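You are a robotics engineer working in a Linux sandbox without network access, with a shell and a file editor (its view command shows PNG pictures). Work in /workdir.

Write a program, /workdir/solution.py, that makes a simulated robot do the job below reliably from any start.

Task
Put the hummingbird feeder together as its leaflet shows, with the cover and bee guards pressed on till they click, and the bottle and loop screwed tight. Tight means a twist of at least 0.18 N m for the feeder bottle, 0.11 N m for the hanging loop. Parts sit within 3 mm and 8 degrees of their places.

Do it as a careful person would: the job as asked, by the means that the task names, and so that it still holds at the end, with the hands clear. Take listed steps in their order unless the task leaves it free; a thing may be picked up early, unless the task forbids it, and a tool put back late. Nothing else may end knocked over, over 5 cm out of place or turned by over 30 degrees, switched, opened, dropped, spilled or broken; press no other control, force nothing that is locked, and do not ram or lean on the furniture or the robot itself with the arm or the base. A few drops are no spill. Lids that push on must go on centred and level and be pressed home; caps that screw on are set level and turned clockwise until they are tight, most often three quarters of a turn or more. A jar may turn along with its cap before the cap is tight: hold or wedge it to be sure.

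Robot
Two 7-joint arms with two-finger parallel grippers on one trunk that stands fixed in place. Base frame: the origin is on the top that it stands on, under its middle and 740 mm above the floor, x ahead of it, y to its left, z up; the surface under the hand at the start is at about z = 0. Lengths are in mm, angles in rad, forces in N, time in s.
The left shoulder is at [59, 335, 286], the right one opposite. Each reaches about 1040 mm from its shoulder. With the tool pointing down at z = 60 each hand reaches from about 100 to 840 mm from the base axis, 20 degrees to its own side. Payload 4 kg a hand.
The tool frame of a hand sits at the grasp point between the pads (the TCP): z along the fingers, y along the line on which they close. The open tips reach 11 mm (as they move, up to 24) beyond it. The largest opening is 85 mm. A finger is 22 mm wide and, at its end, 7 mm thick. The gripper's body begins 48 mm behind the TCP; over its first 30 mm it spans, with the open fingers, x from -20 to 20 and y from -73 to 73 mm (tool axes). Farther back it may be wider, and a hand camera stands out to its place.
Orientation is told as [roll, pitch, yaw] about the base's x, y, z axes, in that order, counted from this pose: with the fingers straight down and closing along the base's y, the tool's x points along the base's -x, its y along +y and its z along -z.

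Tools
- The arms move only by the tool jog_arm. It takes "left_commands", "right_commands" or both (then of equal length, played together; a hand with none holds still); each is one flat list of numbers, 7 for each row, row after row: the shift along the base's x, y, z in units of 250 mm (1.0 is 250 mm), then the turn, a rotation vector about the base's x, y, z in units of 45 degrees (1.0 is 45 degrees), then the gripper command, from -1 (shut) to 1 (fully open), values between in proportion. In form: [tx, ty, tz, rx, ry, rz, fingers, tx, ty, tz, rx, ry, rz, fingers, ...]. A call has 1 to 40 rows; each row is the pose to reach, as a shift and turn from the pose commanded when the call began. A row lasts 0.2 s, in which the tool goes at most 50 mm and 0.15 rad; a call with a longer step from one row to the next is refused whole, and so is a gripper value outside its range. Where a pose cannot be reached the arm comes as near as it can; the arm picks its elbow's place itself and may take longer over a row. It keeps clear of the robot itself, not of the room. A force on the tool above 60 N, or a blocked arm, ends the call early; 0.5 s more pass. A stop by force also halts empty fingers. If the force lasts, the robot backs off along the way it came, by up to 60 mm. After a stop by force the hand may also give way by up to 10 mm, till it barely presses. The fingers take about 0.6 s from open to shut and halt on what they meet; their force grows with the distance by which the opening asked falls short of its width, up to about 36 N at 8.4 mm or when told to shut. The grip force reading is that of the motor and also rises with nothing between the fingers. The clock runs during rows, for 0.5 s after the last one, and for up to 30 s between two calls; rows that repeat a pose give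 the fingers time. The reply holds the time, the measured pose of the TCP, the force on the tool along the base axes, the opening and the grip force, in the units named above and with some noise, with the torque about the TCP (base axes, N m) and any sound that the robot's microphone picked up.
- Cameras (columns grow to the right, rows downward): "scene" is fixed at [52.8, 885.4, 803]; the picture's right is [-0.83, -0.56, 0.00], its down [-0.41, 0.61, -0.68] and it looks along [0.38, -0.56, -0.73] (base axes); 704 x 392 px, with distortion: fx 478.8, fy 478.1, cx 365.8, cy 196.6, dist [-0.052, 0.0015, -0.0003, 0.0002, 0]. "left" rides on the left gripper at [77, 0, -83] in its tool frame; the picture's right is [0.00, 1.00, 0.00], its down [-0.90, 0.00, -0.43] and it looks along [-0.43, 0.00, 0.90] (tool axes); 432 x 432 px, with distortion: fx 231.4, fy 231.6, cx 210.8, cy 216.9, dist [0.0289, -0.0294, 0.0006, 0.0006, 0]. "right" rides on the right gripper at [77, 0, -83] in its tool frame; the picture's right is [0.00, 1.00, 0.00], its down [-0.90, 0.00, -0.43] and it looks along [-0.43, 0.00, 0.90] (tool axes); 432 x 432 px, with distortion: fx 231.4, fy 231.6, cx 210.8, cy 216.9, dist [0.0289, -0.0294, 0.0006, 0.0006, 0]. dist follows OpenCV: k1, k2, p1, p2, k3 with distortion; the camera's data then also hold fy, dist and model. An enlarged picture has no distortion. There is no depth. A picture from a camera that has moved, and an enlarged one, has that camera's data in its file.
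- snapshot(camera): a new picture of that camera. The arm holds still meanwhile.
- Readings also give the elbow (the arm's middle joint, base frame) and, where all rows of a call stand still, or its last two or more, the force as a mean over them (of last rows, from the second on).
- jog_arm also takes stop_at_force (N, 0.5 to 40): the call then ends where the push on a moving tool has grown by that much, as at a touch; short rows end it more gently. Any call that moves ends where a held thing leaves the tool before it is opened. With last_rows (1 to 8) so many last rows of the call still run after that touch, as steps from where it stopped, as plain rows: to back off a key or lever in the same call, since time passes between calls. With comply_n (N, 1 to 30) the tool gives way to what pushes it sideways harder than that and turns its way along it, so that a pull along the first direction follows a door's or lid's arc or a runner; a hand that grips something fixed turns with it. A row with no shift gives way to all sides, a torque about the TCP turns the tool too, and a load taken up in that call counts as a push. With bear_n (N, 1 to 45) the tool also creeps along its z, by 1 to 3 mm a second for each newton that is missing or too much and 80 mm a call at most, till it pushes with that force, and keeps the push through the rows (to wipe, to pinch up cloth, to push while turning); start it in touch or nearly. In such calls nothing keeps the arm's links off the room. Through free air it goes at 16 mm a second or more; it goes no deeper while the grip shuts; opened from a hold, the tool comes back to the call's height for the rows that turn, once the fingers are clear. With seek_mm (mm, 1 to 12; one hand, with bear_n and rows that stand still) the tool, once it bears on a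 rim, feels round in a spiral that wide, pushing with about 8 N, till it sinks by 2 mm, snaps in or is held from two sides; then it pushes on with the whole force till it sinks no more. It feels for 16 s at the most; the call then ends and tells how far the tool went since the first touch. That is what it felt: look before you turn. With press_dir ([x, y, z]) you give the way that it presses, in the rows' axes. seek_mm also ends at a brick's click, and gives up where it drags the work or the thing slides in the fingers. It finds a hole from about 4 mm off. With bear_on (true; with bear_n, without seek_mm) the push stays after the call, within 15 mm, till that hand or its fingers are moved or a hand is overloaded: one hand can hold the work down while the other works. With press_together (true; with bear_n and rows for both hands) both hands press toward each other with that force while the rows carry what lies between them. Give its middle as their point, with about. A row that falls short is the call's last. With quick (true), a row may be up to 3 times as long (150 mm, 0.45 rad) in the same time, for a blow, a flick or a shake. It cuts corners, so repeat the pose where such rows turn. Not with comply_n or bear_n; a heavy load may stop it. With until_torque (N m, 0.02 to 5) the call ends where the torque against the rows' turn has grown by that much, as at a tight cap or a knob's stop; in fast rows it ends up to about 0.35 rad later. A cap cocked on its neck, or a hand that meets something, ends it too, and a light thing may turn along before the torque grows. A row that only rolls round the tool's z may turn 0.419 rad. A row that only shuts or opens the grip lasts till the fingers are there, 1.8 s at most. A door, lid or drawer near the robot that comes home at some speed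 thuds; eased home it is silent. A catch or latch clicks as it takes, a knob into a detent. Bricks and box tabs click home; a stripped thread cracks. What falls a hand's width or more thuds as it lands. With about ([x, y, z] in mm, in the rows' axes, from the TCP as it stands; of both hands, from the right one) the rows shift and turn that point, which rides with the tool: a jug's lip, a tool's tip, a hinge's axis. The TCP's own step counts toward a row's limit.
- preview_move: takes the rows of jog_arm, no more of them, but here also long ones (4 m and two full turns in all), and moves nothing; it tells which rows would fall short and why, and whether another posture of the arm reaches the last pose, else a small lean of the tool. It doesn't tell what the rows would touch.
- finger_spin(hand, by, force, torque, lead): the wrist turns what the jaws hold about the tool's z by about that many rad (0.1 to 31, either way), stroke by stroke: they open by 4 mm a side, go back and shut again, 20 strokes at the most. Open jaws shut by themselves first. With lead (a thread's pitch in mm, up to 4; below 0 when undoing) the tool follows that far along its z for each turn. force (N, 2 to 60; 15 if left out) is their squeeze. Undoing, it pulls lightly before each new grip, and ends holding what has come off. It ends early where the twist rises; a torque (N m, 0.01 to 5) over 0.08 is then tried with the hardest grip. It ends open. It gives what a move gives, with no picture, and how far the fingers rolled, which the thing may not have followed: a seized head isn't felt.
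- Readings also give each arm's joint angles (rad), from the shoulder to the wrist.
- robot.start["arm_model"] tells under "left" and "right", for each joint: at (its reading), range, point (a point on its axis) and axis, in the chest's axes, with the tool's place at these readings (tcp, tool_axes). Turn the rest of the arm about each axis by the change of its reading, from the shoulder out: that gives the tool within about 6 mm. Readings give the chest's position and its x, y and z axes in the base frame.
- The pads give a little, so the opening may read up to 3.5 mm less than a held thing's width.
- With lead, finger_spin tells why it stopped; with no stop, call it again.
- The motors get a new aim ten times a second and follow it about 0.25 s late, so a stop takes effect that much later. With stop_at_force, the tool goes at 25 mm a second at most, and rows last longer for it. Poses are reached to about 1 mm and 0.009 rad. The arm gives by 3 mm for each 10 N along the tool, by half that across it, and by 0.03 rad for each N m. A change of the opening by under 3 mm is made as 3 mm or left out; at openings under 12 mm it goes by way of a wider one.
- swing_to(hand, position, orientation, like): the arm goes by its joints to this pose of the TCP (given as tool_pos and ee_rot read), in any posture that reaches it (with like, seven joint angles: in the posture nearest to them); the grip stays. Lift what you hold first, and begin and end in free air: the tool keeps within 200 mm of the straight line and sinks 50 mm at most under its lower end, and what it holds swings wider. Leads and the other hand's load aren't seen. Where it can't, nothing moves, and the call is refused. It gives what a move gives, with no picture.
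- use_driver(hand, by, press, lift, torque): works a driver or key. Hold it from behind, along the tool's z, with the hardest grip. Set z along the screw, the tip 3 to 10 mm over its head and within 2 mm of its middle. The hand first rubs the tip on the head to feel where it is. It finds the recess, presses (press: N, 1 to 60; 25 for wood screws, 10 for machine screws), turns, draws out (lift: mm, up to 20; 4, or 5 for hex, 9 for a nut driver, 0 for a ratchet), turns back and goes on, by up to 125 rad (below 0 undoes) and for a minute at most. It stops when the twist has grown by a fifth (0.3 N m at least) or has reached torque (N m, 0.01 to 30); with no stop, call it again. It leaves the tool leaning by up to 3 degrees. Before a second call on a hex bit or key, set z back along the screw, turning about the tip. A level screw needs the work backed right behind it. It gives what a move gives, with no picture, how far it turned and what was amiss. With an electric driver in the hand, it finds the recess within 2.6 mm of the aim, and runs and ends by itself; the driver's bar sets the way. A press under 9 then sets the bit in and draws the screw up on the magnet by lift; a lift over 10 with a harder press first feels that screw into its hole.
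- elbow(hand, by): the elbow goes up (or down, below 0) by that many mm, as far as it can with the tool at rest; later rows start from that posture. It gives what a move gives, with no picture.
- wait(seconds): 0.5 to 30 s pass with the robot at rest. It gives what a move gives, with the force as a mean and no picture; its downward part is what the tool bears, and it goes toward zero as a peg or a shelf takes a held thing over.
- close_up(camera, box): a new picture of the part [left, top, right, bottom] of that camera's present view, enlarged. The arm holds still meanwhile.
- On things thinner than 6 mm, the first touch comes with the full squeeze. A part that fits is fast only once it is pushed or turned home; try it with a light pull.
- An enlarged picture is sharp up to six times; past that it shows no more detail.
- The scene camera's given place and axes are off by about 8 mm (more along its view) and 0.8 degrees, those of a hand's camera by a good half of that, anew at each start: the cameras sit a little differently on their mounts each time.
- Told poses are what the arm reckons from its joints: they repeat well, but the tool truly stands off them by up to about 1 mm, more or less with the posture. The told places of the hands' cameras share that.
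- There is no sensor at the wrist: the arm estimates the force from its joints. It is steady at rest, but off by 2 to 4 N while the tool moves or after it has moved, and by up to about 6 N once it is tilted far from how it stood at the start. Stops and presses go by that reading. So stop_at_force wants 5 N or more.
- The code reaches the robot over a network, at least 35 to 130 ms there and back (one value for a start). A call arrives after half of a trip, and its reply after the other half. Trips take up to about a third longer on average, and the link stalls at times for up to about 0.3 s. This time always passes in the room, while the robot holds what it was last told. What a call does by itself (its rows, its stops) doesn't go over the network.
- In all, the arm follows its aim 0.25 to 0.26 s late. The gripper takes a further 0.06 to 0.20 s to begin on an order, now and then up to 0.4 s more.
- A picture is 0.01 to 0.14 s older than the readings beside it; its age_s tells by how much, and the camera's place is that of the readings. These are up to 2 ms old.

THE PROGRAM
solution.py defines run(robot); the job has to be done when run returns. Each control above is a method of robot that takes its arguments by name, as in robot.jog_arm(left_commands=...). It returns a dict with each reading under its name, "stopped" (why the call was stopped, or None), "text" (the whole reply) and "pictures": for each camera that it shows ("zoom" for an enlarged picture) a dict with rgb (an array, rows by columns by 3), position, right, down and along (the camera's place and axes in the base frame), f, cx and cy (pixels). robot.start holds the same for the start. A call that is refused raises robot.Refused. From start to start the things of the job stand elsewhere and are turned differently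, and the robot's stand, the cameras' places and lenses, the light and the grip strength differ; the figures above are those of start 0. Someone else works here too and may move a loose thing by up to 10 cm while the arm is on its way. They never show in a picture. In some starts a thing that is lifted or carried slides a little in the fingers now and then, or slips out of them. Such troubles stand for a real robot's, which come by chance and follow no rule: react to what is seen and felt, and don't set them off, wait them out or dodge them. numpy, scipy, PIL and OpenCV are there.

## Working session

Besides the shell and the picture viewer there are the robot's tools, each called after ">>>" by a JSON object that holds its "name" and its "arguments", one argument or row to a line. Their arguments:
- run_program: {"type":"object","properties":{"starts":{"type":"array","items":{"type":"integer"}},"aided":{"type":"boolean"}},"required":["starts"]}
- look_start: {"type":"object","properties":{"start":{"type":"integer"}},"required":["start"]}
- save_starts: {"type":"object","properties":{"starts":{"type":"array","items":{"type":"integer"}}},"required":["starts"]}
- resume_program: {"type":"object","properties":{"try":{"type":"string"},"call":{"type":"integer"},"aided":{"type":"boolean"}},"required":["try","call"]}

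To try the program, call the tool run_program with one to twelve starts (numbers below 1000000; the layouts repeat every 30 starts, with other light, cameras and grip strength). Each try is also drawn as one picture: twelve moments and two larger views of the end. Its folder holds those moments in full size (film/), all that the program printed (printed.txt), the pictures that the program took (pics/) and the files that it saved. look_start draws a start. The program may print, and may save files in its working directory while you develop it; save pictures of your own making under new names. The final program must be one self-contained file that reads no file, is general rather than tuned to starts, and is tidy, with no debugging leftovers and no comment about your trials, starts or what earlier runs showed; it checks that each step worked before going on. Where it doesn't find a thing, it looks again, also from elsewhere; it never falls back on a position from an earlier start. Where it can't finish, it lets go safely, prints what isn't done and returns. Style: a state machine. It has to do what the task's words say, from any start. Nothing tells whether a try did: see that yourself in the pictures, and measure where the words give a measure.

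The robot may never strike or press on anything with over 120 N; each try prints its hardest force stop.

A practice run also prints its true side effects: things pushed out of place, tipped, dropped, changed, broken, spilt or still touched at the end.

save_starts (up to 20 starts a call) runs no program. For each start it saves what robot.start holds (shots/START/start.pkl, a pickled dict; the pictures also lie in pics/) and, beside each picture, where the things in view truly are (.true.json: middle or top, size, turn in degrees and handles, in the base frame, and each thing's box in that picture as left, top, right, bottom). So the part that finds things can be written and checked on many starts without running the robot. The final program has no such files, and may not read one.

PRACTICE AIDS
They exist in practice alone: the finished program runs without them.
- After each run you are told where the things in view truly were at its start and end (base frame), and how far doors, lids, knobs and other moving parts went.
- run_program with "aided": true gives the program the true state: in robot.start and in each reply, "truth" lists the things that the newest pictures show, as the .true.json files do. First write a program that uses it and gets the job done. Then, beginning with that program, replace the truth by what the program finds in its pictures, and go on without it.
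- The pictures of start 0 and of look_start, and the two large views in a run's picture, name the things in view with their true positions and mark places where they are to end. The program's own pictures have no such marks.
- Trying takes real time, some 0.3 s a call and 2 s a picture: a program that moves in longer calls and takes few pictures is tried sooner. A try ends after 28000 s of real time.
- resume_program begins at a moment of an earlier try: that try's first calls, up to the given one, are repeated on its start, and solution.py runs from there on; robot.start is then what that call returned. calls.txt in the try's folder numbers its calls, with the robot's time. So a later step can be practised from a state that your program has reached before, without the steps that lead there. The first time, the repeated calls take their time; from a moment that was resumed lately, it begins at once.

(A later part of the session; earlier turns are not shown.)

View /workdir/dev/a.png

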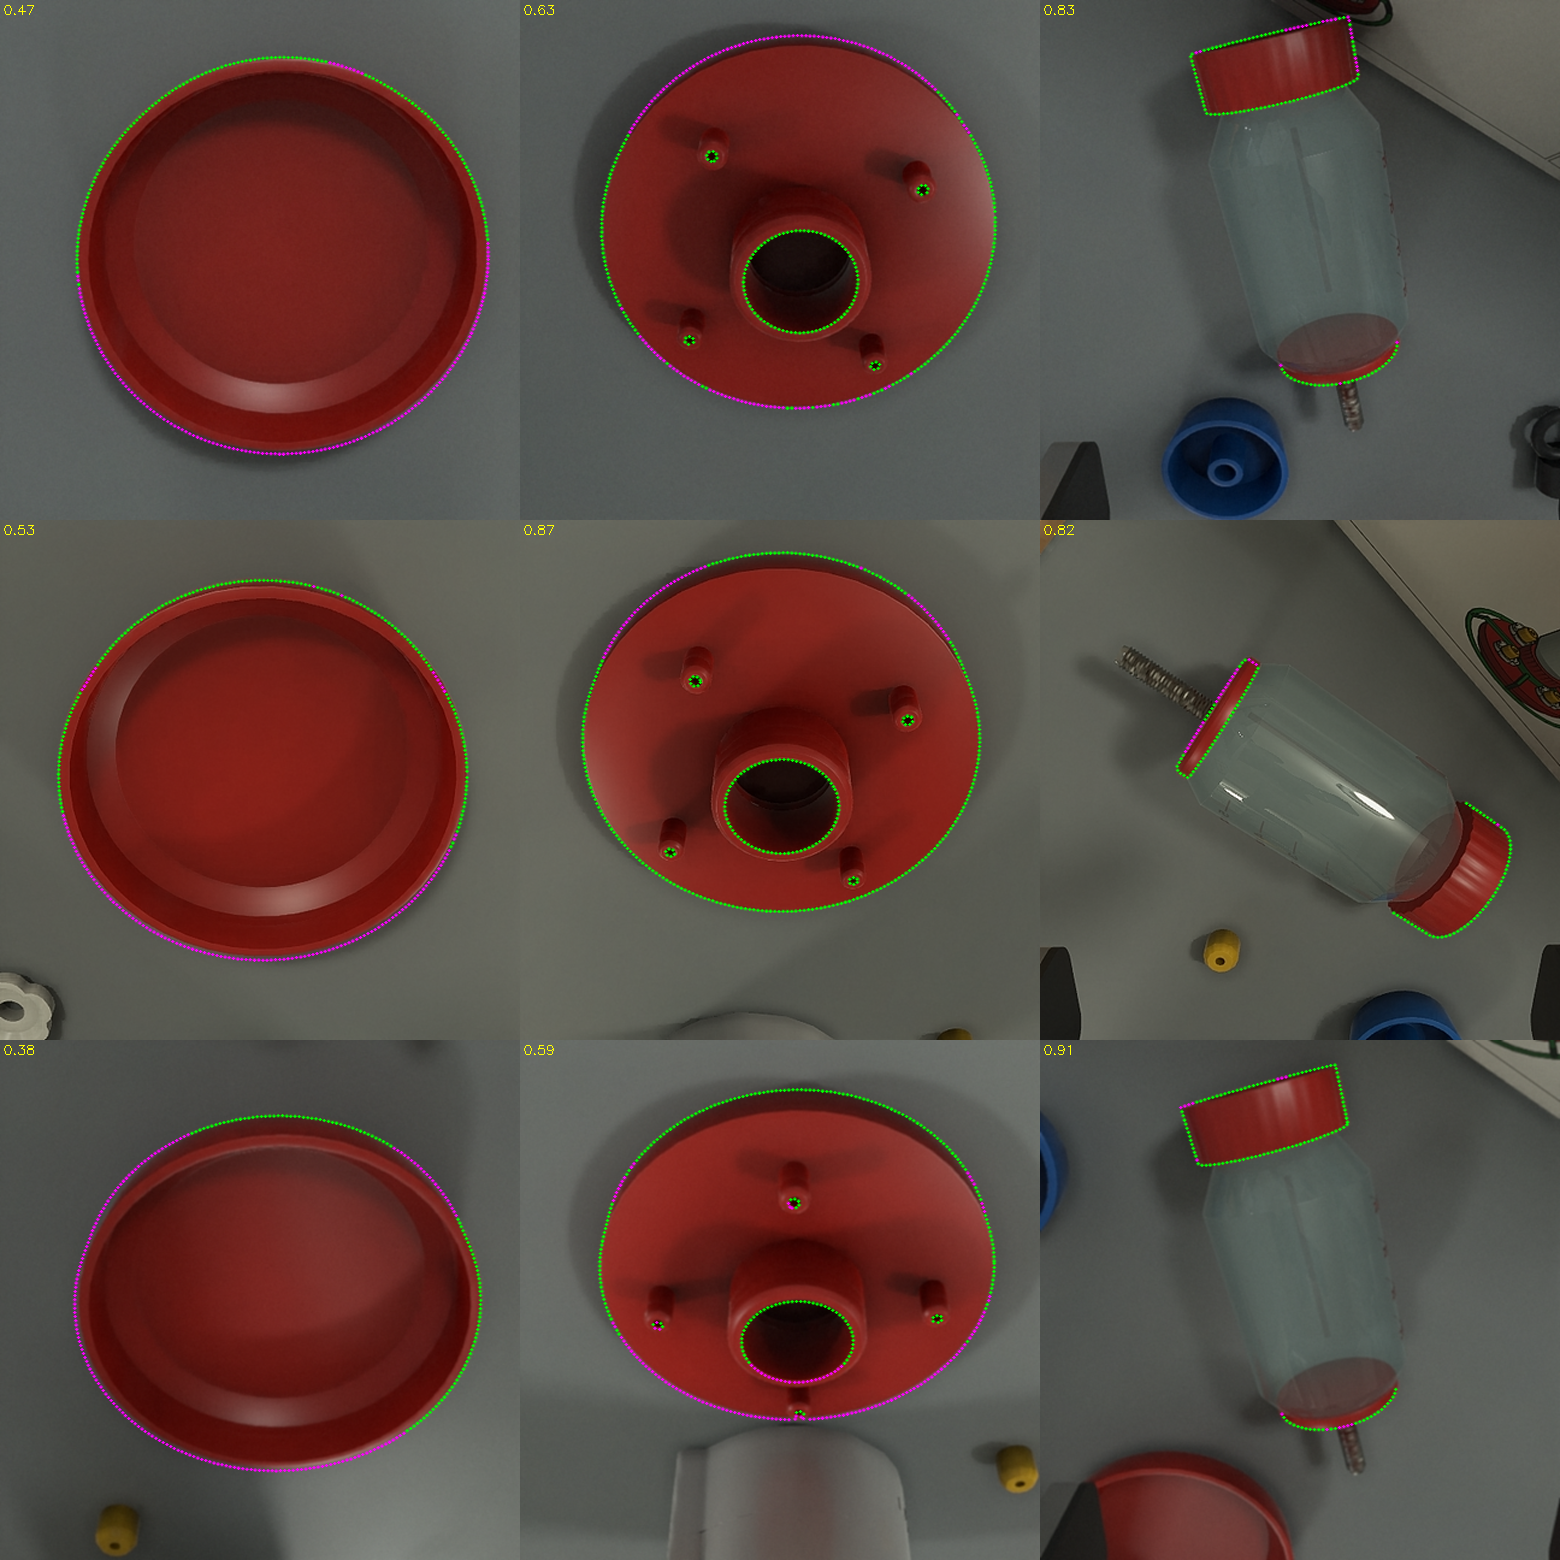

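```bash
cd /workdir; ls; ls src dev runs | head -150; wc -l src/*.py
```

```text
dev
pics
runs
shots
solution.py
src
start0
dev:
E0.pkl
a.png
cal.py
e_collect.py
e_survey.py
geo.py
lay.py
lib0.py
load.py
m0.png
m1.png
m2.png
m3.png
maps.py
mk.sh
mo.py
mont.py
ov.py
src_old
t1.py
t2.py
t3.py
t4.py
t5.py
t6.py
tr.py
x1.py
x10.py
x11.py
x12.py
x13.py
x14.py
x2.py
x3.py
x4.py
x5.py
x6.py
x7.py
x8.py
x9.py
x_head.py

runs:
003_start13
004_start0
005_start27
006_start27
007_start18
008_start11
008_start13
008_start18
008_start27
008_start5
008_start8
009_start0
010_start0
011_start0
012_start0
013_start0
014_start0
015_start0
016_start0
017_start0
018_start0
019_start0
020_start0
021_start0
022_start0
023_start0
024_start0
025_start0
026_start0
027_start0

src:
a_head.py
b_arm.py
c_view.py
d_parts.py
e_overview.py
f_fit.py
g_bench.py
h_hand.py
i_eye.py
  111 src/a_head.py
  205 src/b_arm.py
  101 src/c_view.py
  141 src/d_parts.py
  164 src/e_overview.py
  172 src/f_fit.py
  122 src/g_bench.py
  158 src/h_hand.py
  104 src/i_eye.py
 1278 total
```

```bash
cd /workdir; cat src/a_head.py src/b_arm.py
```

```text
"""Puts the hummingbird feeder together in the order of its leaflet.

The left hand does the work, guided by its own camera. The right hand holds the feeder
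against turning while the bottle and the loop are tightened, and measures their twist.
Lengths are in mm, angles in rad, forces in N.
"""
import heapq
import itertools
import math
from collections import Counter
from dataclasses import dataclass
from enum import Enum, auto

import cv2
import numpy as np
from scipy import ndimage, optimize
from scipy.spatial.transform import Rotation

PI, TAU = math.pi, math.tau
UP = np.array([0.0, 0.0, 1.0])


class Trouble(Exception):
    """A step did not work as planned; it may be tried again."""


class Lost(Trouble):
    """A part is not where it was last seen."""


# --------------------------------------------------------------------------- geometry

def wrap(angle, period=TAU):
    return (angle + period / 2) % period - period / 2


def norm(v):
    return float(np.linalg.norm(v))


def heading(angle):
    return np.array([math.cos(angle), math.sin(angle), 0.0])


def turn_z(a):
    c, s = math.cos(a), math.sin(a)
    return np.array([[c, -s, 0], [s, c, 0], [0, 0, 1.0]])


def turn_y(a):
    c, s = math.cos(a), math.sin(a)
    return np.array([[c, 0, s], [0, 1.0, 0], [-s, 0, c]])


def rotation(vector):
    return Rotation.from_rotvec(vector).as_matrix()


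def rotation_vector(matrix):
    return Rotation.from_matrix(matrix).as_rotvec()


def circle(radius, z, count=72):
    a = np.arange(count) * TAU / count
    return np.c_[radius * np.cos(a), radius * np.sin(a), np.full(count, float(z))]


@dataclass
class Frame:
    """A place and three axes (the columns of R)."""
    p: np.ndarray
    R: np.ndarray

    def __matmul__(self, other):
        return Frame(self.p + self.R @ other.p, self.R @ other.R)

    def inverse(self):
        return Frame(-self.R.T @ self.p, self.R.T)

    def apply(self, points):
        return self.p + np.asarray(points, float) @ self.R.T

    def moved(self, shift):
        return Frame(self.p + shift, self.R)

    def back(self, distance):
        return self.moved(-distance * self.R[:, 2])

    @property
    def yaw(self):
        return math.atan2(-self.R[0, 1], self.R[1, 1])

    @property
    def lean(self):
        """For a tool: how far it is tipped about its closing line; above 0 its camera goes up."""
        z = turn_z(-self.yaw) @ self.R[:, 2]
        return math.atan2(-z[0], -z[2])


ORIGIN = Frame(np.zeros(3), np.eye(3))
FINGERS_DOWN = np.diag([-1.0, 1.0, -1.0])


def tool_pose(p, yaw, lean=0.0):
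    return Frame(np.array(p, float), turn_z(yaw) @ turn_y(lean) @ FINGERS_DOWN)


def upright(p, yaw=0.0):
    return Frame(np.array(p, float), turn_z(yaw))


# --------------------------------------------------------------------------- the arm

UPPER_ARM, FOREARM, WRIST_TO_TCP = 421.0, 314.0, 310.0
FULL_OPENING = 85.0
ROW_SHIFT, ROW_TURN, MAX_ROWS = 45.0, 0.14, 40
CAMERA_MOUNT = Frame(np.array([76.9, 0.0, -82.7]),
                     np.array([[0.0, -0.9028, -0.4300], [1.0, 0.0, 0.0], [0.0, -0.4300, 0.9028]]))


def tip_reach(gap):
    """How far the fingertips stand beyond the TCP at this opening."""
    return math.sqrt(57.14 ** 2 - (gap / 2 - 4.9) ** 2) - 32.65


def hand_balls(gap):
    """Balls (x, y, z, radius) in the tool frame that cover the hand."""
    tip, half = tip_reach(gap), gap / 2
    balls = [(0, 0, -70, 23), (-46, 0, -92, 20), (82, 0, -94, 21), (55, 0, -110, 12),
             (55, -28, -140, 22), (55, 28, -140, 22)]
    balls += [(0, 0, -z, 43 if z < 220 else 52) for z in range(112, 330, 35)]
    for side in (-1, 1):
        balls += [(x, side * (half + 4), tip - 4, 4) for x in (-7, 0, 7)]
        balls += [(x, side * (half + 5), tip - z, 6) for x in (-5.5, 5.5) for z in (12, 22, 31)]
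        balls += [(0, side * (half + 15), tip - 46, 17), (0, side * (0.6 * half + 32), tip / 2 - 58, 19),
                  (0, side * (0.2 * half + 46), -76, 19), (0, side * (0.5 * half + 10), tip / 2 - 52, 18)]
    return np.array(balls, float)


def hand_pieces(gap):
    """Convex pieces in the tool frame that cover what the hand's camera sees of the hand."""
    tip, half = tip_reach(gap), gap / 2

    def block(*levels):
        return np.array([(x, y, z) for wide, inner, outer, z in levels for x in (-wide, wide) for y in (inner, outer)])

    finger = [block((12, half - 0.5, half + 8.5, tip + 1), (12, half - 0.5, half + 11, tip - 38)),
              block((15, half - 1, half + 20, tip - 34), (21, 0.3 * half - 3, 0.4 * half + 58, -62))]
    return [piece * [1, side, 1] for piece in finger for side in (-1, 1)] + [block((22, -45, 45, -47), (40, -45, 45, -75))]


def line(start, goal, step=ROW_SHIFT, turn_step=ROW_TURN):
    """Poses on the straight way from start (left out) to goal."""
    shift, turn = goal.p - start.p, rotation_vector(goal.R @ start.R.T)
    n = max(1, math.ceil(max(norm(shift) / step, norm(turn) / turn_step)))
    return [Frame(start.p + shift * k / n, rotation(turn * k / n) @ start.R) for k in range(1, n + 1)]


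def told_camera(picture):
    return Frame(np.array(picture["position"], float), np.c_[picture["right"], picture["down"], picture["along"]])


class Link:
    """The robot, its latest readings and the number of clicks heard so far."""

    def __init__(self, robot):
        self.robot, self.reply, self.clicks = robot, robot.start, 0

    def act(self, control, **arguments):
        self.reply = getattr(self.robot, control)(**arguments)
        self.clicks += any(text.startswith("heard") and ("snap" in text or "click" in text)
                           for text in self.reply["text"].splitlines())


class Arm:
    """One arm: readings, rows of motion and what it can reach."""

    def __init__(self, link, side):
        start = link.robot.start
        self.link, self.side, self.asked = link, side, FULL_OPENING
        joints = start["arm_model"][side]["point"]
        self.shoulder = np.array([*joints[0][:2], joints[1][2]]) + start["chest position"]
        self.offsets, self.offset = [], np.zeros(3)
        self.aim = self.pose

    def read(self, name):
        return self.link.reply[f"{self.side}_{name}"]

    @property
    def pose(self):
        turn = Rotation.from_euler("xyz", self.read("ee_rot")).as_matrix()
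        return Frame(self.offset + self.read("tool_pos"), turn @ FINGERS_DOWN)

    @property
    def gap(self):
        return self.read("finger_gap")

    def picture(self, box=None):
        """A picture from this hand's camera. Its told place also shows the offset of the pose readings."""
        robot = self.link.robot
        picture = (robot.close_up(camera=self.side, box=box)["pictures"]["zoom"] if box
                   else robot.snapshot(camera=self.side)["pictures"][self.side])
        self.offsets.append((told_camera(picture) @ CAMERA_MOUNT.inverse()).p - self.read("tool_pos"))
        change = np.median(self.offsets, 0) - self.offset
        self.offset, self.aim = self.offset + change, self.aim.moved(change)
        return picture

    def rows(self, path):
        grip = min(1.0, max(-1.0, 2 * self.asked / FULL_OPENING - 1))
        flat = []
        for pose in path:
            flat += [*((pose.p - self.aim.p) / 250), *(rotation_vector(pose.R @ self.aim.R.T) / (PI / 4)), grip]
        return {f"{self.side}_commands": [float(v) for v in flat]}

    def reckon(self, goal):
        """Rows count from the commanded pose. Small misses are mostly scatter; large ones show where it lies."""
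        pose = self.pose
        shift, turn = pose.p - goal.p, rotation_vector(pose.R @ goal.R.T)
        self.aim = Frame(goal.p + shift * np.where(np.abs(shift) > 0.9, 1.0, 0.25),
                         rotation(turn * np.where(np.abs(turn) > 0.009, 1.0, 0.25)) @ goal.R)
        return norm(shift)

    def follow(self, path, **options):
        """Runs the poses as rows; tells why the robot stopped early, or None."""
        for first in range(0, len(path), MAX_ROWS):
            part = path[first:first + MAX_ROWS]
            self.link.act("jog_arm", **self.rows(part), **options)
            miss = self.reckon(part[-1])
            if self.link.reply["stopped"] or miss > 25:
                return self.link.reply["stopped"] or "fell short"
        return None

    def go(self, goal):
        return self.follow(line(self.aim, goal) + [goal])

    def feel(self, goal, force=7.0, step=3.0):
        """Goes slowly toward the goal; tells whether it was stopped on the way."""
        return self.follow(line(self.aim, goal, step), stop_at_force=force) is not None

    def rise(self, by):
        return self.go(self.aim.moved(UP * by))

    def fingers(self, gap):
        self.asked = gap
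        self.follow([self.aim] * 3)
        return self.gap

    def reaches(self, path):
        """Asks the robot whether it can follow the path."""
        stride = math.ceil(len(path) / MAX_ROWS)
        return "short" not in self.link.robot.preview_move(**self.rows(path[::-1][::stride][::-1]))["text"]

    def raise_elbow(self):
        """Turns the elbow back up when it has drifted to a side."""
        wrist = self.pose.back(WRIST_TO_TCP).p - self.shoulder
        side = np.cross(UP, wrist)
        if abs((self.read("elbow") - self.shoulder) @ side) > 130 * norm(side):
            self.link.act("elbow", hand=self.side, by=300)
            self.reckon(self.aim)

    def polar(self, pose):
        """Distance and bearing from the shoulder, height, yaw against that bearing, lean."""
        x, y, _ = pose.p - self.shoulder
        bearing = math.atan2(y, x)
        return np.array([math.hypot(x, y), bearing, pose.p[2], (pose.yaw - bearing) % TAU - TAU, pose.lean])

    def polar_now(self):
        """The present polar pose, its yaw on the side of the wrist's dead zone that the wrist is on."""
        now, roll = self.polar(self.aim), self.read("joint angles")[6]
        if roll < -1.0 and now[3] < -1.5 * PI:
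            now[3] += TAU
        if roll > 1.0 and now[3] > -0.5 * PI:
            now[3] -= TAU
        return now

    def from_polar(self, polar):
        distance, bearing, z, twist, lean = polar
        x, y, _ = self.shoulder + distance * heading(bearing)
        return tool_pose([x, y, z], bearing + twist, lean)

    def arc(self, corners, step=ROW_SHIFT):
        """A path round the shoulder through polar poses, with a halt at each."""
        path = []
        for a, b in zip(corners, corners[1:]):
            d = np.abs(b - a)
            length = math.hypot(d[0], d[1] * max(a[0], b[0]), d[2])
            turn = math.hypot(b[1] + b[3] - a[1] - a[3], d[4])
            if length > 0.5 or turn > 0.005:
                n = math.ceil(max(length / step, turn / ROW_TURN))
                path += [self.from_polar(a + (b - a) * k / n) for k in [*range(1, n + 1), n]]
        return path or [self.from_polar(corners[-1])]

    def strain(self, pose):
        """0 for an easy pose, more toward the joints' ends, infinite out of reach."""
        wrist = pose.back(WRIST_TO_TCP).p - self.shoulder
        span = norm(wrist)
        if not 252 < span < 722:
            return math.inf
        bearing = math.atan2(wrist[1], wrist[0])
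        rise = math.asin(wrist[2] / span) + math.acos(
            (UPPER_ARM ** 2 + span ** 2 - FOREARM ** 2) / (2 * UPPER_ARM * span))
        forearm = (wrist - UPPER_ARM * (math.cos(rise) * heading(bearing) + math.sin(rise) * UP)) / FOREARM
        bend = math.acos(min(1.0, forearm @ pose.R[:, 2]))
        side = heading(bearing + PI / 2)
        hinge = np.cross(forearm, pose.R[:, 2]) + 0.1 * side
        hinge /= norm(hinge)
        swing = math.acos(np.clip(hinge @ side, -1, 1))
        roll = math.acos(np.clip(-hinge @ pose.R[:, 1], -1, 1))
        twist = abs(self.polar(pose)[3] + PI)
        if bend > 1.95:
            return math.inf
        over = [(285 - span) / 40, (span - 680) / 40, (bend - 1.6) / 0.3, (swing - 1.3) / 0.8,
                (roll - 2.4) / 0.5, (twist - 2.4) / 0.6]
        return sum(max(0.0, v) ** 2 for v in over)
```

```bash
cd /workdir; cat src/c_view.py src/d_parts.py src/e_overview.py
```

```text
# --------------------------------------------------------------------------- pictures

class View:
    """A picture without distortion and the place of its camera."""

    def __init__(self, picture, mount_error, gap=FULL_OPENING):
        self.gap = gap
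        self.rgb = np.ascontiguousarray(picture["rgb"])
        self.f, self.centre = picture["f"], np.array([picture["cx"], picture["cy"]]) - 0.5
        if "dist" in picture:
            lens = [[self.f, 0, self.centre[0]], [0, picture["fy"], self.centre[1]], [0, 0, 1]]
            ideal = [[self.f, 0, self.centre[0]], [0, self.f, self.centre[1]], [0, 0, 1]]
            maps = cv2.initUndistortRectifyMap(np.array(lens), np.array(picture["dist"], float), None,
                                               np.array(ideal), self.rgb.shape[1::-1], cv2.CV_32FC1)
            self.rgb = cv2.remap(self.rgb, *maps, cv2.INTER_CUBIC, borderMode=cv2.BORDER_REPLICATE)
        self.told = told_camera(picture)
        self.tool = self.told @ CAMERA_MOUNT.inverse()
        self.camera = self.told @ mount_error

    def project(self, points):
        local = (np.asarray(points, float) - self.camera.p) @ self.camera.R
        return self.centre + self.f * local[..., :2] / np.maximum(local[..., 2:], 1e-3)

    def on_level(self, pixels, z):
        """The points at height z that these pixels show."""
        flat = (np.asarray(pixels, float) - self.centre) / self.f
        rays = np.concatenate([flat, np.ones_like(flat[..., :1])], -1) @ self.camera.R.T
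        return self.camera.p + rays * (np.asarray(z)[..., None] - self.camera.p[2]) / rays[..., 2:]

    def scale(self, point):
        """Pixels per mm at a point."""
        return self.f / ((point - self.camera.p) @ self.camera.R[:, 2])

    def behind(self, centres, radii):
        """A mask of the pixels that balls in the base frame hide."""
        rows, cols = np.mgrid[1:self.rgb.shape[0]:3, 1:self.rgb.shape[1]:3]
        rays = np.dstack([cols - self.centre[0], rows - self.centre[1], np.full(rows.shape, self.f)])
        rays /= np.linalg.norm(rays, axis=2, keepdims=True)
        local = (centres - self.camera.p) @ self.camera.R
        limit = (local ** 2).sum(1) - radii ** 2
        hidden = (rays @ local[limit > 0].T > np.sqrt(limit[limit > 0])).any(2)
        return cv2.resize(hidden.astype(np.uint8), self.rgb.shape[1::-1], interpolation=cv2.INTER_NEAREST) > 0

    def behind_hand(self, margin):
        balls = hand_balls(self.gap)
        balls = balls[(balls[:, 0] < 50) & (balls[:, 2] > -120)]
        return self.behind(self.tool.apply(balls[:, :3]), balls[:, 3] + margin)

    def level_map(self, z):
        """The homography from x and y on a level to pixels."""
        lens = np.array([[self.f, 0, self.centre[0]], [0, self.f, self.centre[1]], [0, 0, 1]])
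        return lens @ self.camera.R.T @ np.c_[[1, 0, 0], [0, 1, 0], z * UP - self.camera.p]


def ramp(value, low, high):
    return np.clip((value - low) / (high - low), 0, 1)


def sample(image, pixels):
    """Values of an image between its pixels; NaN outside."""
    pixels = np.asarray(pixels, np.float32)
    grid = pixels.reshape(-1, pixels.shape[-2], 2)
    values = cv2.remap(image, grid, None, cv2.INTER_LINEAR, borderMode=cv2.BORDER_CONSTANT,
                       borderValue=(math.nan,) * 4)
    return values.reshape(pixels.shape[:-1] + image.shape[2:])


def table_colour(views):
    """The colour cast of the grey table, as gains that make it neutral."""
    pixels = np.vstack([view.rgb[:240:4, ::4].reshape(-1, 3) for view in views]).astype(float) + 1
    tint = pixels / pixels.mean(1, keepdims=True)
    grey = tint[(np.ptp(tint, axis=1) < 0.36) & (pixels.mean(1) > 50) & (pixels.max(1) < 245)]
    centre = np.median(grey, 0)
    for spread in (0.10, 0.07, 0.05):
        centre = np.median(grey[np.abs(grey - centre).max(1) < spread], 0)
    return (1 / centre).astype(np.float32)


def tint_maps(rgb, palest=1.0):
    """For each colour of the kit, how much each pixel is of it (0 to 1)."""
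    hue, saturation, _ = cv2.split(cv2.cvtColor(rgb, cv2.COLOR_RGB2HSV))

    def tint(middle, width, least):
        least = min(least, palest)
        return ramp(np.abs(wrap(hue - middle, 360)), width + 8, width) * ramp(saturation, least, least + 0.15)

    return {"red": tint(0, 12, 0.2), "yellow": tint(47, 8, 0.4), "green": tint(130, 25, 0.16),
            "blue": tint(218, 16, 0.35), "grey": ramp(saturation, 0.34, 0.22)}


def colour_maps(view, gains, per_mm):
    """The tints, and what is white or black against its surroundings."""
    rgb = cv2.GaussianBlur(view.rgb.astype(np.float32) * gains, (0, 0), 0.6) + 4
    small = cv2.resize(np.clip(rgb.mean(2), 0, 255).astype(np.uint8), None, fx=0.25 / per_mm, fy=0.25 / per_mm,
                       interpolation=cv2.INTER_AREA)
    around = cv2.resize(cv2.medianBlur(small, 17), rgb.shape[1::-1]).astype(np.float32) + 1
    maps = tint_maps(rgb)
    return {**maps, "white": maps["grey"] * ramp(rgb.mean(2) / around, 1.06, 1.3),
            "black": ramp(rgb.max(2) / around, 0.72, 0.5)}


# --------------------------------------------------------------------------- the parts

PORT_CIRCLE = 41.0


def lathe(*profile, at=(0, 0, 0), count=48):
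    """The corners of a turned piece, from pairs of radius and height."""
    return np.vstack([circle(radius, z, count) for radius, z in profile]) + at


def spun(cue, points, count, first=0.0):
    return [(cue, points @ turn_z(first + k * TAU / count).T) for k in range(count)]


def hoop(cue, radius, thickness, count):
    section = circle(thickness, 0, 10)[:, [0, 2, 1]] + [radius, 0, 0]
    return spun(cue, np.vstack([section, section @ turn_z(TAU / count).T]), count)


def bar(inner, outer, low, high):
    return np.array([(x, y, z) for x in (inner, outer) for y in (-1.9, 1.9) for z in (low, high)])


# Each shape is a list of convex pieces with the cue that shows their edges (None: it only hides what is behind).
SHAPES = {
    "basin": [("red", lathe((45, 0), (54.5, 12), (55, 24), count=72))],
    "cover": [("red", lathe((58.9, 0), (59, 10.8), count=72)), ("red", lathe((20, 11), (20, 32))),
              ("hole", lathe((16, 33)))]
    + [piece for post in spun("red", lathe((3.7, 17), (3.7, 23), at=(PORT_CIRCLE, 0, 0), count=16), 4)
       for piece in (post, ("hole", lathe((1.4, 24), at=[*post[1].mean(0)[:2], 0], count=16)))],
    "perch ring": [(cue, points + [0, 0, 2.6]) for cue, points in hoop("green", 71.9, 2.4, 32)]
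    + spun("green", bar(22, 64, 16, 20), 4, PI / 4) + spun(None, bar(62, 74, 4, 19), 4, PI / 4)
    + [("green", lathe((24.2, 14), (24.2, 24)))],
    "flower": spun(None, lathe((8.3, 0), (8.3, 9), at=(6.8, 0, 0)), 5)
    + spun("white", lathe((8.3, 10), at=(6.8, 0, 0)), 5) + [("hole", lathe((4.55, 7)))],
    "bee guard": [("yellow", lathe((7.4, 0), (7.4, 11), (5.4, 14))), ("hole", lathe((2, 14)))],
    "bottle": [("red", lathe((24.2, 0), (24.2, 16.8))), (None, lathe((22, 17), (28.5, 30), (28.5, 96), (22, 106))),
               ("red", lathe((22, 106.2), (22, 110), (21, 111))), (None, lathe((4, 111), (4, 145)))],
    "ant moat": [("blue", lathe((23.8, 0), (26.9, 21.3), (26, 22.2))), ("hole", lathe((4.5, 22)))],
    "hanging loop": [("black", lathe((9.9, 0), (9.9, 16.4)))]
    + [(cue, points[:, [2, 0, 1]] + [0, 0, 27.9]) for cue, points in hoop("black", 11, 2.9, 16)],
}


@dataclass(frozen=True)
class Kind:
    """A sort of part. Its own frame has z along its axis and the origin in the middle of its foot."""
    name: str
    count: int
    bulk: tuple            # discs (radius, from z, to z) that cover it
    seat: float            # the height of its foot in the finished feeder
    width: float           # where the fingers take it, with their tips at tips_z
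    tips_z: float
    opening: float
    period: float = 0.0    # the turn after which it looks the same; 0 for a round part
    lying_z: float = 0.0   # the height of its axis when it lies on its side

    @property
    def radius(self):
        return max(radius for radius, _, _ in self.bulk)

    @property
    def height(self):
        return self.bulk[-1][2]

    @property
    def shape(self):
        return SHAPES[self.name]


BASIN = Kind("basin", 1, ((55, 0, 24),), 0, 4.5, 13, 24)
COVER = Kind("cover", 1, ((59, 0, 11), (45, 11, 24), (20, 24, 33)), 17, 39, 17, 54, PI / 2)
PERCH = Kind("perch ring", 1, ((74.5, 0, 24),), 14, 48.5, 18, 62, PI / 2)
FLOWER = Kind("flower", 4, ((15, 0, 10),), 28, 30, 4, 44, TAU / 5)
GUARD = Kind("bee guard", 4, ((7.5, 0, 14),), 35, 15, 6, 31, lying_z=7.5)
BOTTLE = Kind("bottle", 1, ((28, 0, 111), (4, 111, 145)), 38, 56, 90, 76, lying_z=28)
MOAT = Kind("ant moat", 1, ((27, 0, 22),), 149, 53.5, 7, 70)
LOOP = Kind("hanging loop", 1, ((10, 0, 17), (14, 17, 42)), 171, 20, 6.5, 38, PI, lying_z=10)
KINDS = (BASIN, COVER, PERCH, FLOWER, GUARD, BOTTLE, MOAT, LOOP)


def lying(kind, middle, bearing):
    """The frame of a part on its side, its top toward the bearing."""
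    axis = heading(bearing)
    foot = np.array([middle[0], middle[1], kind.lying_z]) - axis * kind.height / 2
    return Frame(foot, np.c_[-UP, heading(bearing + PI / 2), axis])


@dataclass(eq=False)
class Part:
    kind: Kind
    frame: Frame

    @property
    def middle(self):
        return self.frame.apply([0, 0, self.kind.height / 2])

    @property
    def stands(self):
        return self.frame.R[2, 2] > 0.7

    @property
    def bearing(self):
        """Where the top of a lying part points."""
        return math.atan2(self.frame.R[1, 2], self.frame.R[0, 2])

    def balls(self):
        """Balls (x, y, z, radius) in its own frame that cover it."""
        balls = []
        for radius, low, high in self.kind.bulk:
            size = min(radius, (high - low) / 2)
            for z in np.linspace(low + size, high - size, math.ceil((high - low) / size) - 1):
                ring = circle(radius - size, z, 1 if radius == size else math.ceil(4 * (radius - size) / size) + 4)
                balls += [(*c, size) for c in ring]
        return np.array(balls)

    def columns(self):
        """Upright columns (x, y, radius, top) that cover it where it is."""
        if self.stands:
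            return np.array([(*self.frame.p[:2], r, self.frame.p[2] + top) for r, _, top in self.kind.bulk])
        balls = self.balls()
        centres = self.frame.apply(balls[:, :3])
        return np.c_[centres[:, :2], balls[:, 3], centres[:, 2] + balls[:, 3]]


def clearance(poses, balls, columns):
    """For each pose, the least distance between balls that ride on the tool and upright columns."""
    places = np.array([pose.apply(balls[:, :3]) for pose in poses])
    least = np.full(len(poses), 60.0)
    for k, centres in enumerate(places):
        low, high = centres[:, :2].min(0) - 105, centres[:, :2].max(0) + 105
        near = columns[np.all((columns[:, :2] + columns[:, 2:3] > low)
                              & (columns[:, :2] - columns[:, 2:3] < high), 1)]
        if len(near):
            aside = np.hypot(centres[:, :1] - near[:, 0], centres[:, 1:2] - near[:, 1]) - near[:, 2]
            above = centres[:, 2:] - near[:, 3]
            apart = np.hypot(np.maximum(aside, 0), np.maximum(above, 0)) - balls[:, 3:]
            least[k] = min(least[k], apart.min())
    return least


# --------------------------------------------------------------------------- finding things from above

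CELL = 2.0


def stencil(kind):
    """Level, colour and zones (weight, test of x and y) by which a kind shows from above."""
    def ring(low, high, x0=0.0):
        return lambda x, y: (np.hypot(x - x0, y) >= low) & (np.hypot(x - x0, y) <= high)

    def box(low, high, half):
        return lambda x, y: (x >= low) & (x <= high) & (np.abs(y) <= half)

    return {
        BASIN: (22, "red", [(1, ring(40, 52)), (-1, ring(63, 69))]),
        COVER: (11, "red", [(1, ring(44, 56)), (-1, ring(66, 72))]),
        PERCH: (4, "green", [(1.5, ring(70, 74)), (-0.75, ring(58, 64)), (-0.75, ring(80, 86))]),
        FLOWER: (8, "white", [(1, ring(6.5, 12)), (-0.2, ring(0, 2.5)), (-1, ring(19, 25))]),
        GUARD: (8, "yellow", [(1, ring(0, 5.5)), (-2, ring(14, 20))]),
        MOAT: (16, "blue", [(1, ring(0, 23)), (-1, ring(36, 42))]),
        BOTTLE: (28, "red", [(0.5, box(-69, -56, 21)), (0.5, box(41, 44, 17)), (-1, box(-36, 22, 22)),
                             (-0.2, box(56, 66, 20))]),
        LOOP: (10, "black", [(0.6, box(-20, -6, 8)), (0.6, ring(9, 13, 7.5)), (-1, ring(27, 32))]),
    }[kind]


class Overview:
    """Wide pictures laid onto the table top, where stencils find the parts."""

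    def __init__(self, views, gains, low, high, room):
        self.low, self.size = np.array(low, float), np.ceil(np.subtract(high, low) / CELL).astype(int)
        self.views = []
        for view in views:
            maps = colour_maps(view, gains, view.f / view.camera.p[2])
            maps["value"] = view.rgb.max(2).astype(np.float32)
            hidden = view.behind_hand(3)
            for x, y, radius, top in room:
                ends = np.array([[x, y, 0], [x, y, top]])
                if (ends[1] - view.camera.p) @ view.camera.R[:, 2] > 20:
                    a, b = np.clip(view.project(ends), -3000, 3000).astype(int)
                    cv2.line(hidden.view(np.uint8), a, b, 1, max(1, round(2 * radius * view.f / norm(ends[1] - view.camera.p))))
            self.views.append((view, maps, (~hidden).astype(np.float32)))

    def layer(self, colour, z):
        """The mean of a colour map over the views, and which cells any of them shows."""
        total = weight = 0
        to_mm = np.array([[CELL, 0, self.low[0]], [0, CELL, self.low[1]], [0, 0, 1]])
        x, y = np.meshgrid(*(self.low[k] + CELL * np.arange(self.size[k], dtype=np.float32) for k in (0, 1)))
        for view, maps, shown in self.views:
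            value, seen = (cv2.warpPerspective(image, view.level_map(z) @ to_mm, self.size,
                                               flags=cv2.INTER_LINEAR | cv2.WARP_INVERSE_MAP)
                           for image in (maps[colour], shown))
            slant = np.hypot(x - view.camera.p[0], y - view.camera.p[1]) / (view.camera.p[2] - z)
            seen = seen * (slant < 1.25) / (0.3 + slant ** 2) ** 2
            total, weight = total + value * seen, weight + seen
        return (total / (weight + 1e-6)).astype(np.float32), (weight > 0.05).astype(np.float32)

    def mean_round(self, layer, point, low, high):
        values, seen = layer
        spots = np.vstack([circle(r, 0, 16)[:, :2] for r in np.linspace(low, high, 3)]) + point[:2]
        cells = (spots - self.low) / CELL
        shown = np.nan_to_num(sample(seen, cells))
        return np.nansum(sample(values, cells) * shown) / (shown.sum() + 1e-6)

    def table_margins(self, parts):
        """For each cell, how far the bare table reaches round it once the parts are away."""
        (grey, seen), (value, _) = self.layer("grey", 0), self.layer("value", 0)
        bare = (grey > 0.6) & (seen > 0)
        bare = (bare & (np.abs(np.log((value + 1) / np.median(value[bare]))) < 0.55)).astype(np.uint8)
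        for x, y, radius, top in np.vstack([part.columns() for part in parts]):
            cell = np.round((np.array([x, y]) - self.low) / CELL).astype(int)
            cv2.circle(bare, cell, round((radius + 8 + 0.5 * top) / CELL), 1, -1)
        bare = cv2.morphologyEx(bare, cv2.MORPH_CLOSE, np.ones((3, 3), np.uint8))
        return cv2.distanceTransform(bare, cv2.DIST_L2, 5) * CELL

    def find(self, kind, least=0.45):
        """Likely parts of a kind as (score, part), the best first."""
        z, colour, zones = stencil(kind)
        values, seen = self.layer(colour, z)
        x, y = np.meshgrid(*[np.arange(-44, 45) * CELL] * 2)
        bearings = np.arange(30) * TAU / 30 if kind in (BOTTLE, LOOP) else [0.0]
        scores = np.zeros((len(bearings), *values.shape), np.float32)
        for score, bearing in zip(scores, bearings):
            c, s = math.cos(bearing), math.sin(bearing)
            for weight, zone in zones:
                kernel = zone(c * x + s * y, c * y - s * x).astype(np.float32)
                edge = min(np.nonzero(kernel + kernel.T + kernel[::-1] + kernel.T[::-1])[0])
                kernel = kernel[edge:89 - edge, edge:89 - edge] / kernel.sum()
                share = cv2.filter2D(seen, -1, kernel, borderType=cv2.BORDER_CONSTANT)
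                score += weight * cv2.filter2D(values * seen, -1, kernel, borderType=cv2.BORDER_CONSTANT) \
                    / np.maximum(share, 0.6)
        best, found = scores.max(0), []
        grey, value = self.layer("grey", 0), self.layer("value", 24)
        while best.max() > least and len(found) < 12:
            row, col = np.unravel_index(best.argmax(), best.shape)
            middle, score = self.low + CELL * np.array([col, row]), float(best[row, col])
            cv2.circle(best, (int(col), int(row)), round((kind.radius + 8) / CELL), 0, -1)
            if kind in (BOTTLE, LOOP):
                frame = lying(kind, middle, bearings[scores[:, row, col].argmax()])
            else:
                frame = upright([*middle, 0])
            reach = max(kind.radius, kind.height / 2)
            score *= ramp(self.mean_round(grey, middle, reach + 10, reach + 22), 0.2, 0.6)
            if kind in (BASIN, COVER):
                hole = ramp(self.mean_round(value, middle, 0, 9) / (self.mean_round(value, middle, 22, 40) + 1), 0.9, 0.7)
                score *= hole if kind is COVER else 1 - hole
            found.append((float(score), Part(kind, frame)))
        return sorted((hit for hit in found if hit[0] > least), key=lambda hit: -hit[0])


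def stereo_points(view, others):
    """Points on edges that the view and its neighbours agree about, by a sweep of levels."""
    def grey(v):
        return cv2.GaussianBlur(v.rgb.astype(np.float32) @ np.float32([0.2, 0.4, 0.4]), (0, 0), 0.7)

    def mean(image):
        return cv2.blur(image, (7, 7))

    own, size = grey(view), view.rgb.shape[1::-1]
    own_mean = mean(own)
    spread = np.sqrt(np.maximum(mean(own * own) - own_mean ** 2, 0))
    hand = view.behind_hand(6)
    images = [grey(other) for other in others]
    for image in images:
        image[hand] = 0
    levels = view.camera.p[2] - 1 / np.linspace(1 / 1300, 1 / 140, 170)
    match = np.empty((len(levels), *own.shape), np.float32)
    for k, z in enumerate(levels):
        both = []
        for other, image in zip(others, images):
            seen = cv2.warpPerspective(image, other.level_map(z) @ np.linalg.inv(view.level_map(z)), size,
                                       flags=cv2.INTER_LINEAR | cv2.WARP_INVERSE_MAP)
            seen_mean = mean(seen)
            both.append(2 * (mean(own * seen) - own_mean * seen_mean)
                        / (spread ** 2 + mean(seen * seen) - seen_mean ** 2 + 2))
        match[k] = np.min(both, 0)
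    edge = np.abs(own - own_mean) > 2.5
    rows, cols = np.nonzero((match.max(0) > 0.72) & (spread > 4) & edge & ~hand)
    curves = match[:, rows, cols]
    peak = curves.argmax(0)
    rival = np.where(np.abs(np.arange(len(levels))[:, None] - peak) > 4, curves, 0).max(0)
    sure = rival < curves.max(0) - 0.15
    return view.on_level(np.c_[cols, rows][sure], levels[peak[sure]])


def room_columns(clouds, parts):
    """Upright columns (x, y, radius, top) for whatever stands on the table and is no part."""
    cell, low, shape = 8.0, np.array([-150.0, -650.0, 0.0]), (130, 190, 44)
    own = np.vstack([np.empty((0, 4))] + [part.columns() for part in parts])
    votes, hits = np.zeros(shape, np.int8), np.zeros(shape, bool)
    for points in clouds:
        apart = np.hypot(points[:, :1] - own[:, 0], points[:, 1:2] - own[:, 1]) - own[:, 2]
        points = points[~((apart < 13) & (points[:, 2:] < own[:, 3] + 25)).any(1) & (points[:, 2] > 7)]
        index = np.floor((points - low) / cell).astype(int)
        counts = np.zeros(shape, np.float32)
        np.add.at(counts, tuple(index[np.all((index >= 0) & (index < shape), 1)].T), 1)
        hits |= counts > 0
        votes += ndimage.uniform_filter(counts, 3) * 27 > 2.5
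    tops = (hits & (votes >= 2)) * (np.arange(shape[2]) + 1) * cell
    tops = ndimage.grey_closing(tops.max(2), size=(5, 5))
    i, j = np.nonzero(tops)
    return np.c_[low[0] + (i + 0.5) * cell, low[1] + (j + 0.5) * cell, np.full(len(i), cell / 2), tops[i, j]]
```

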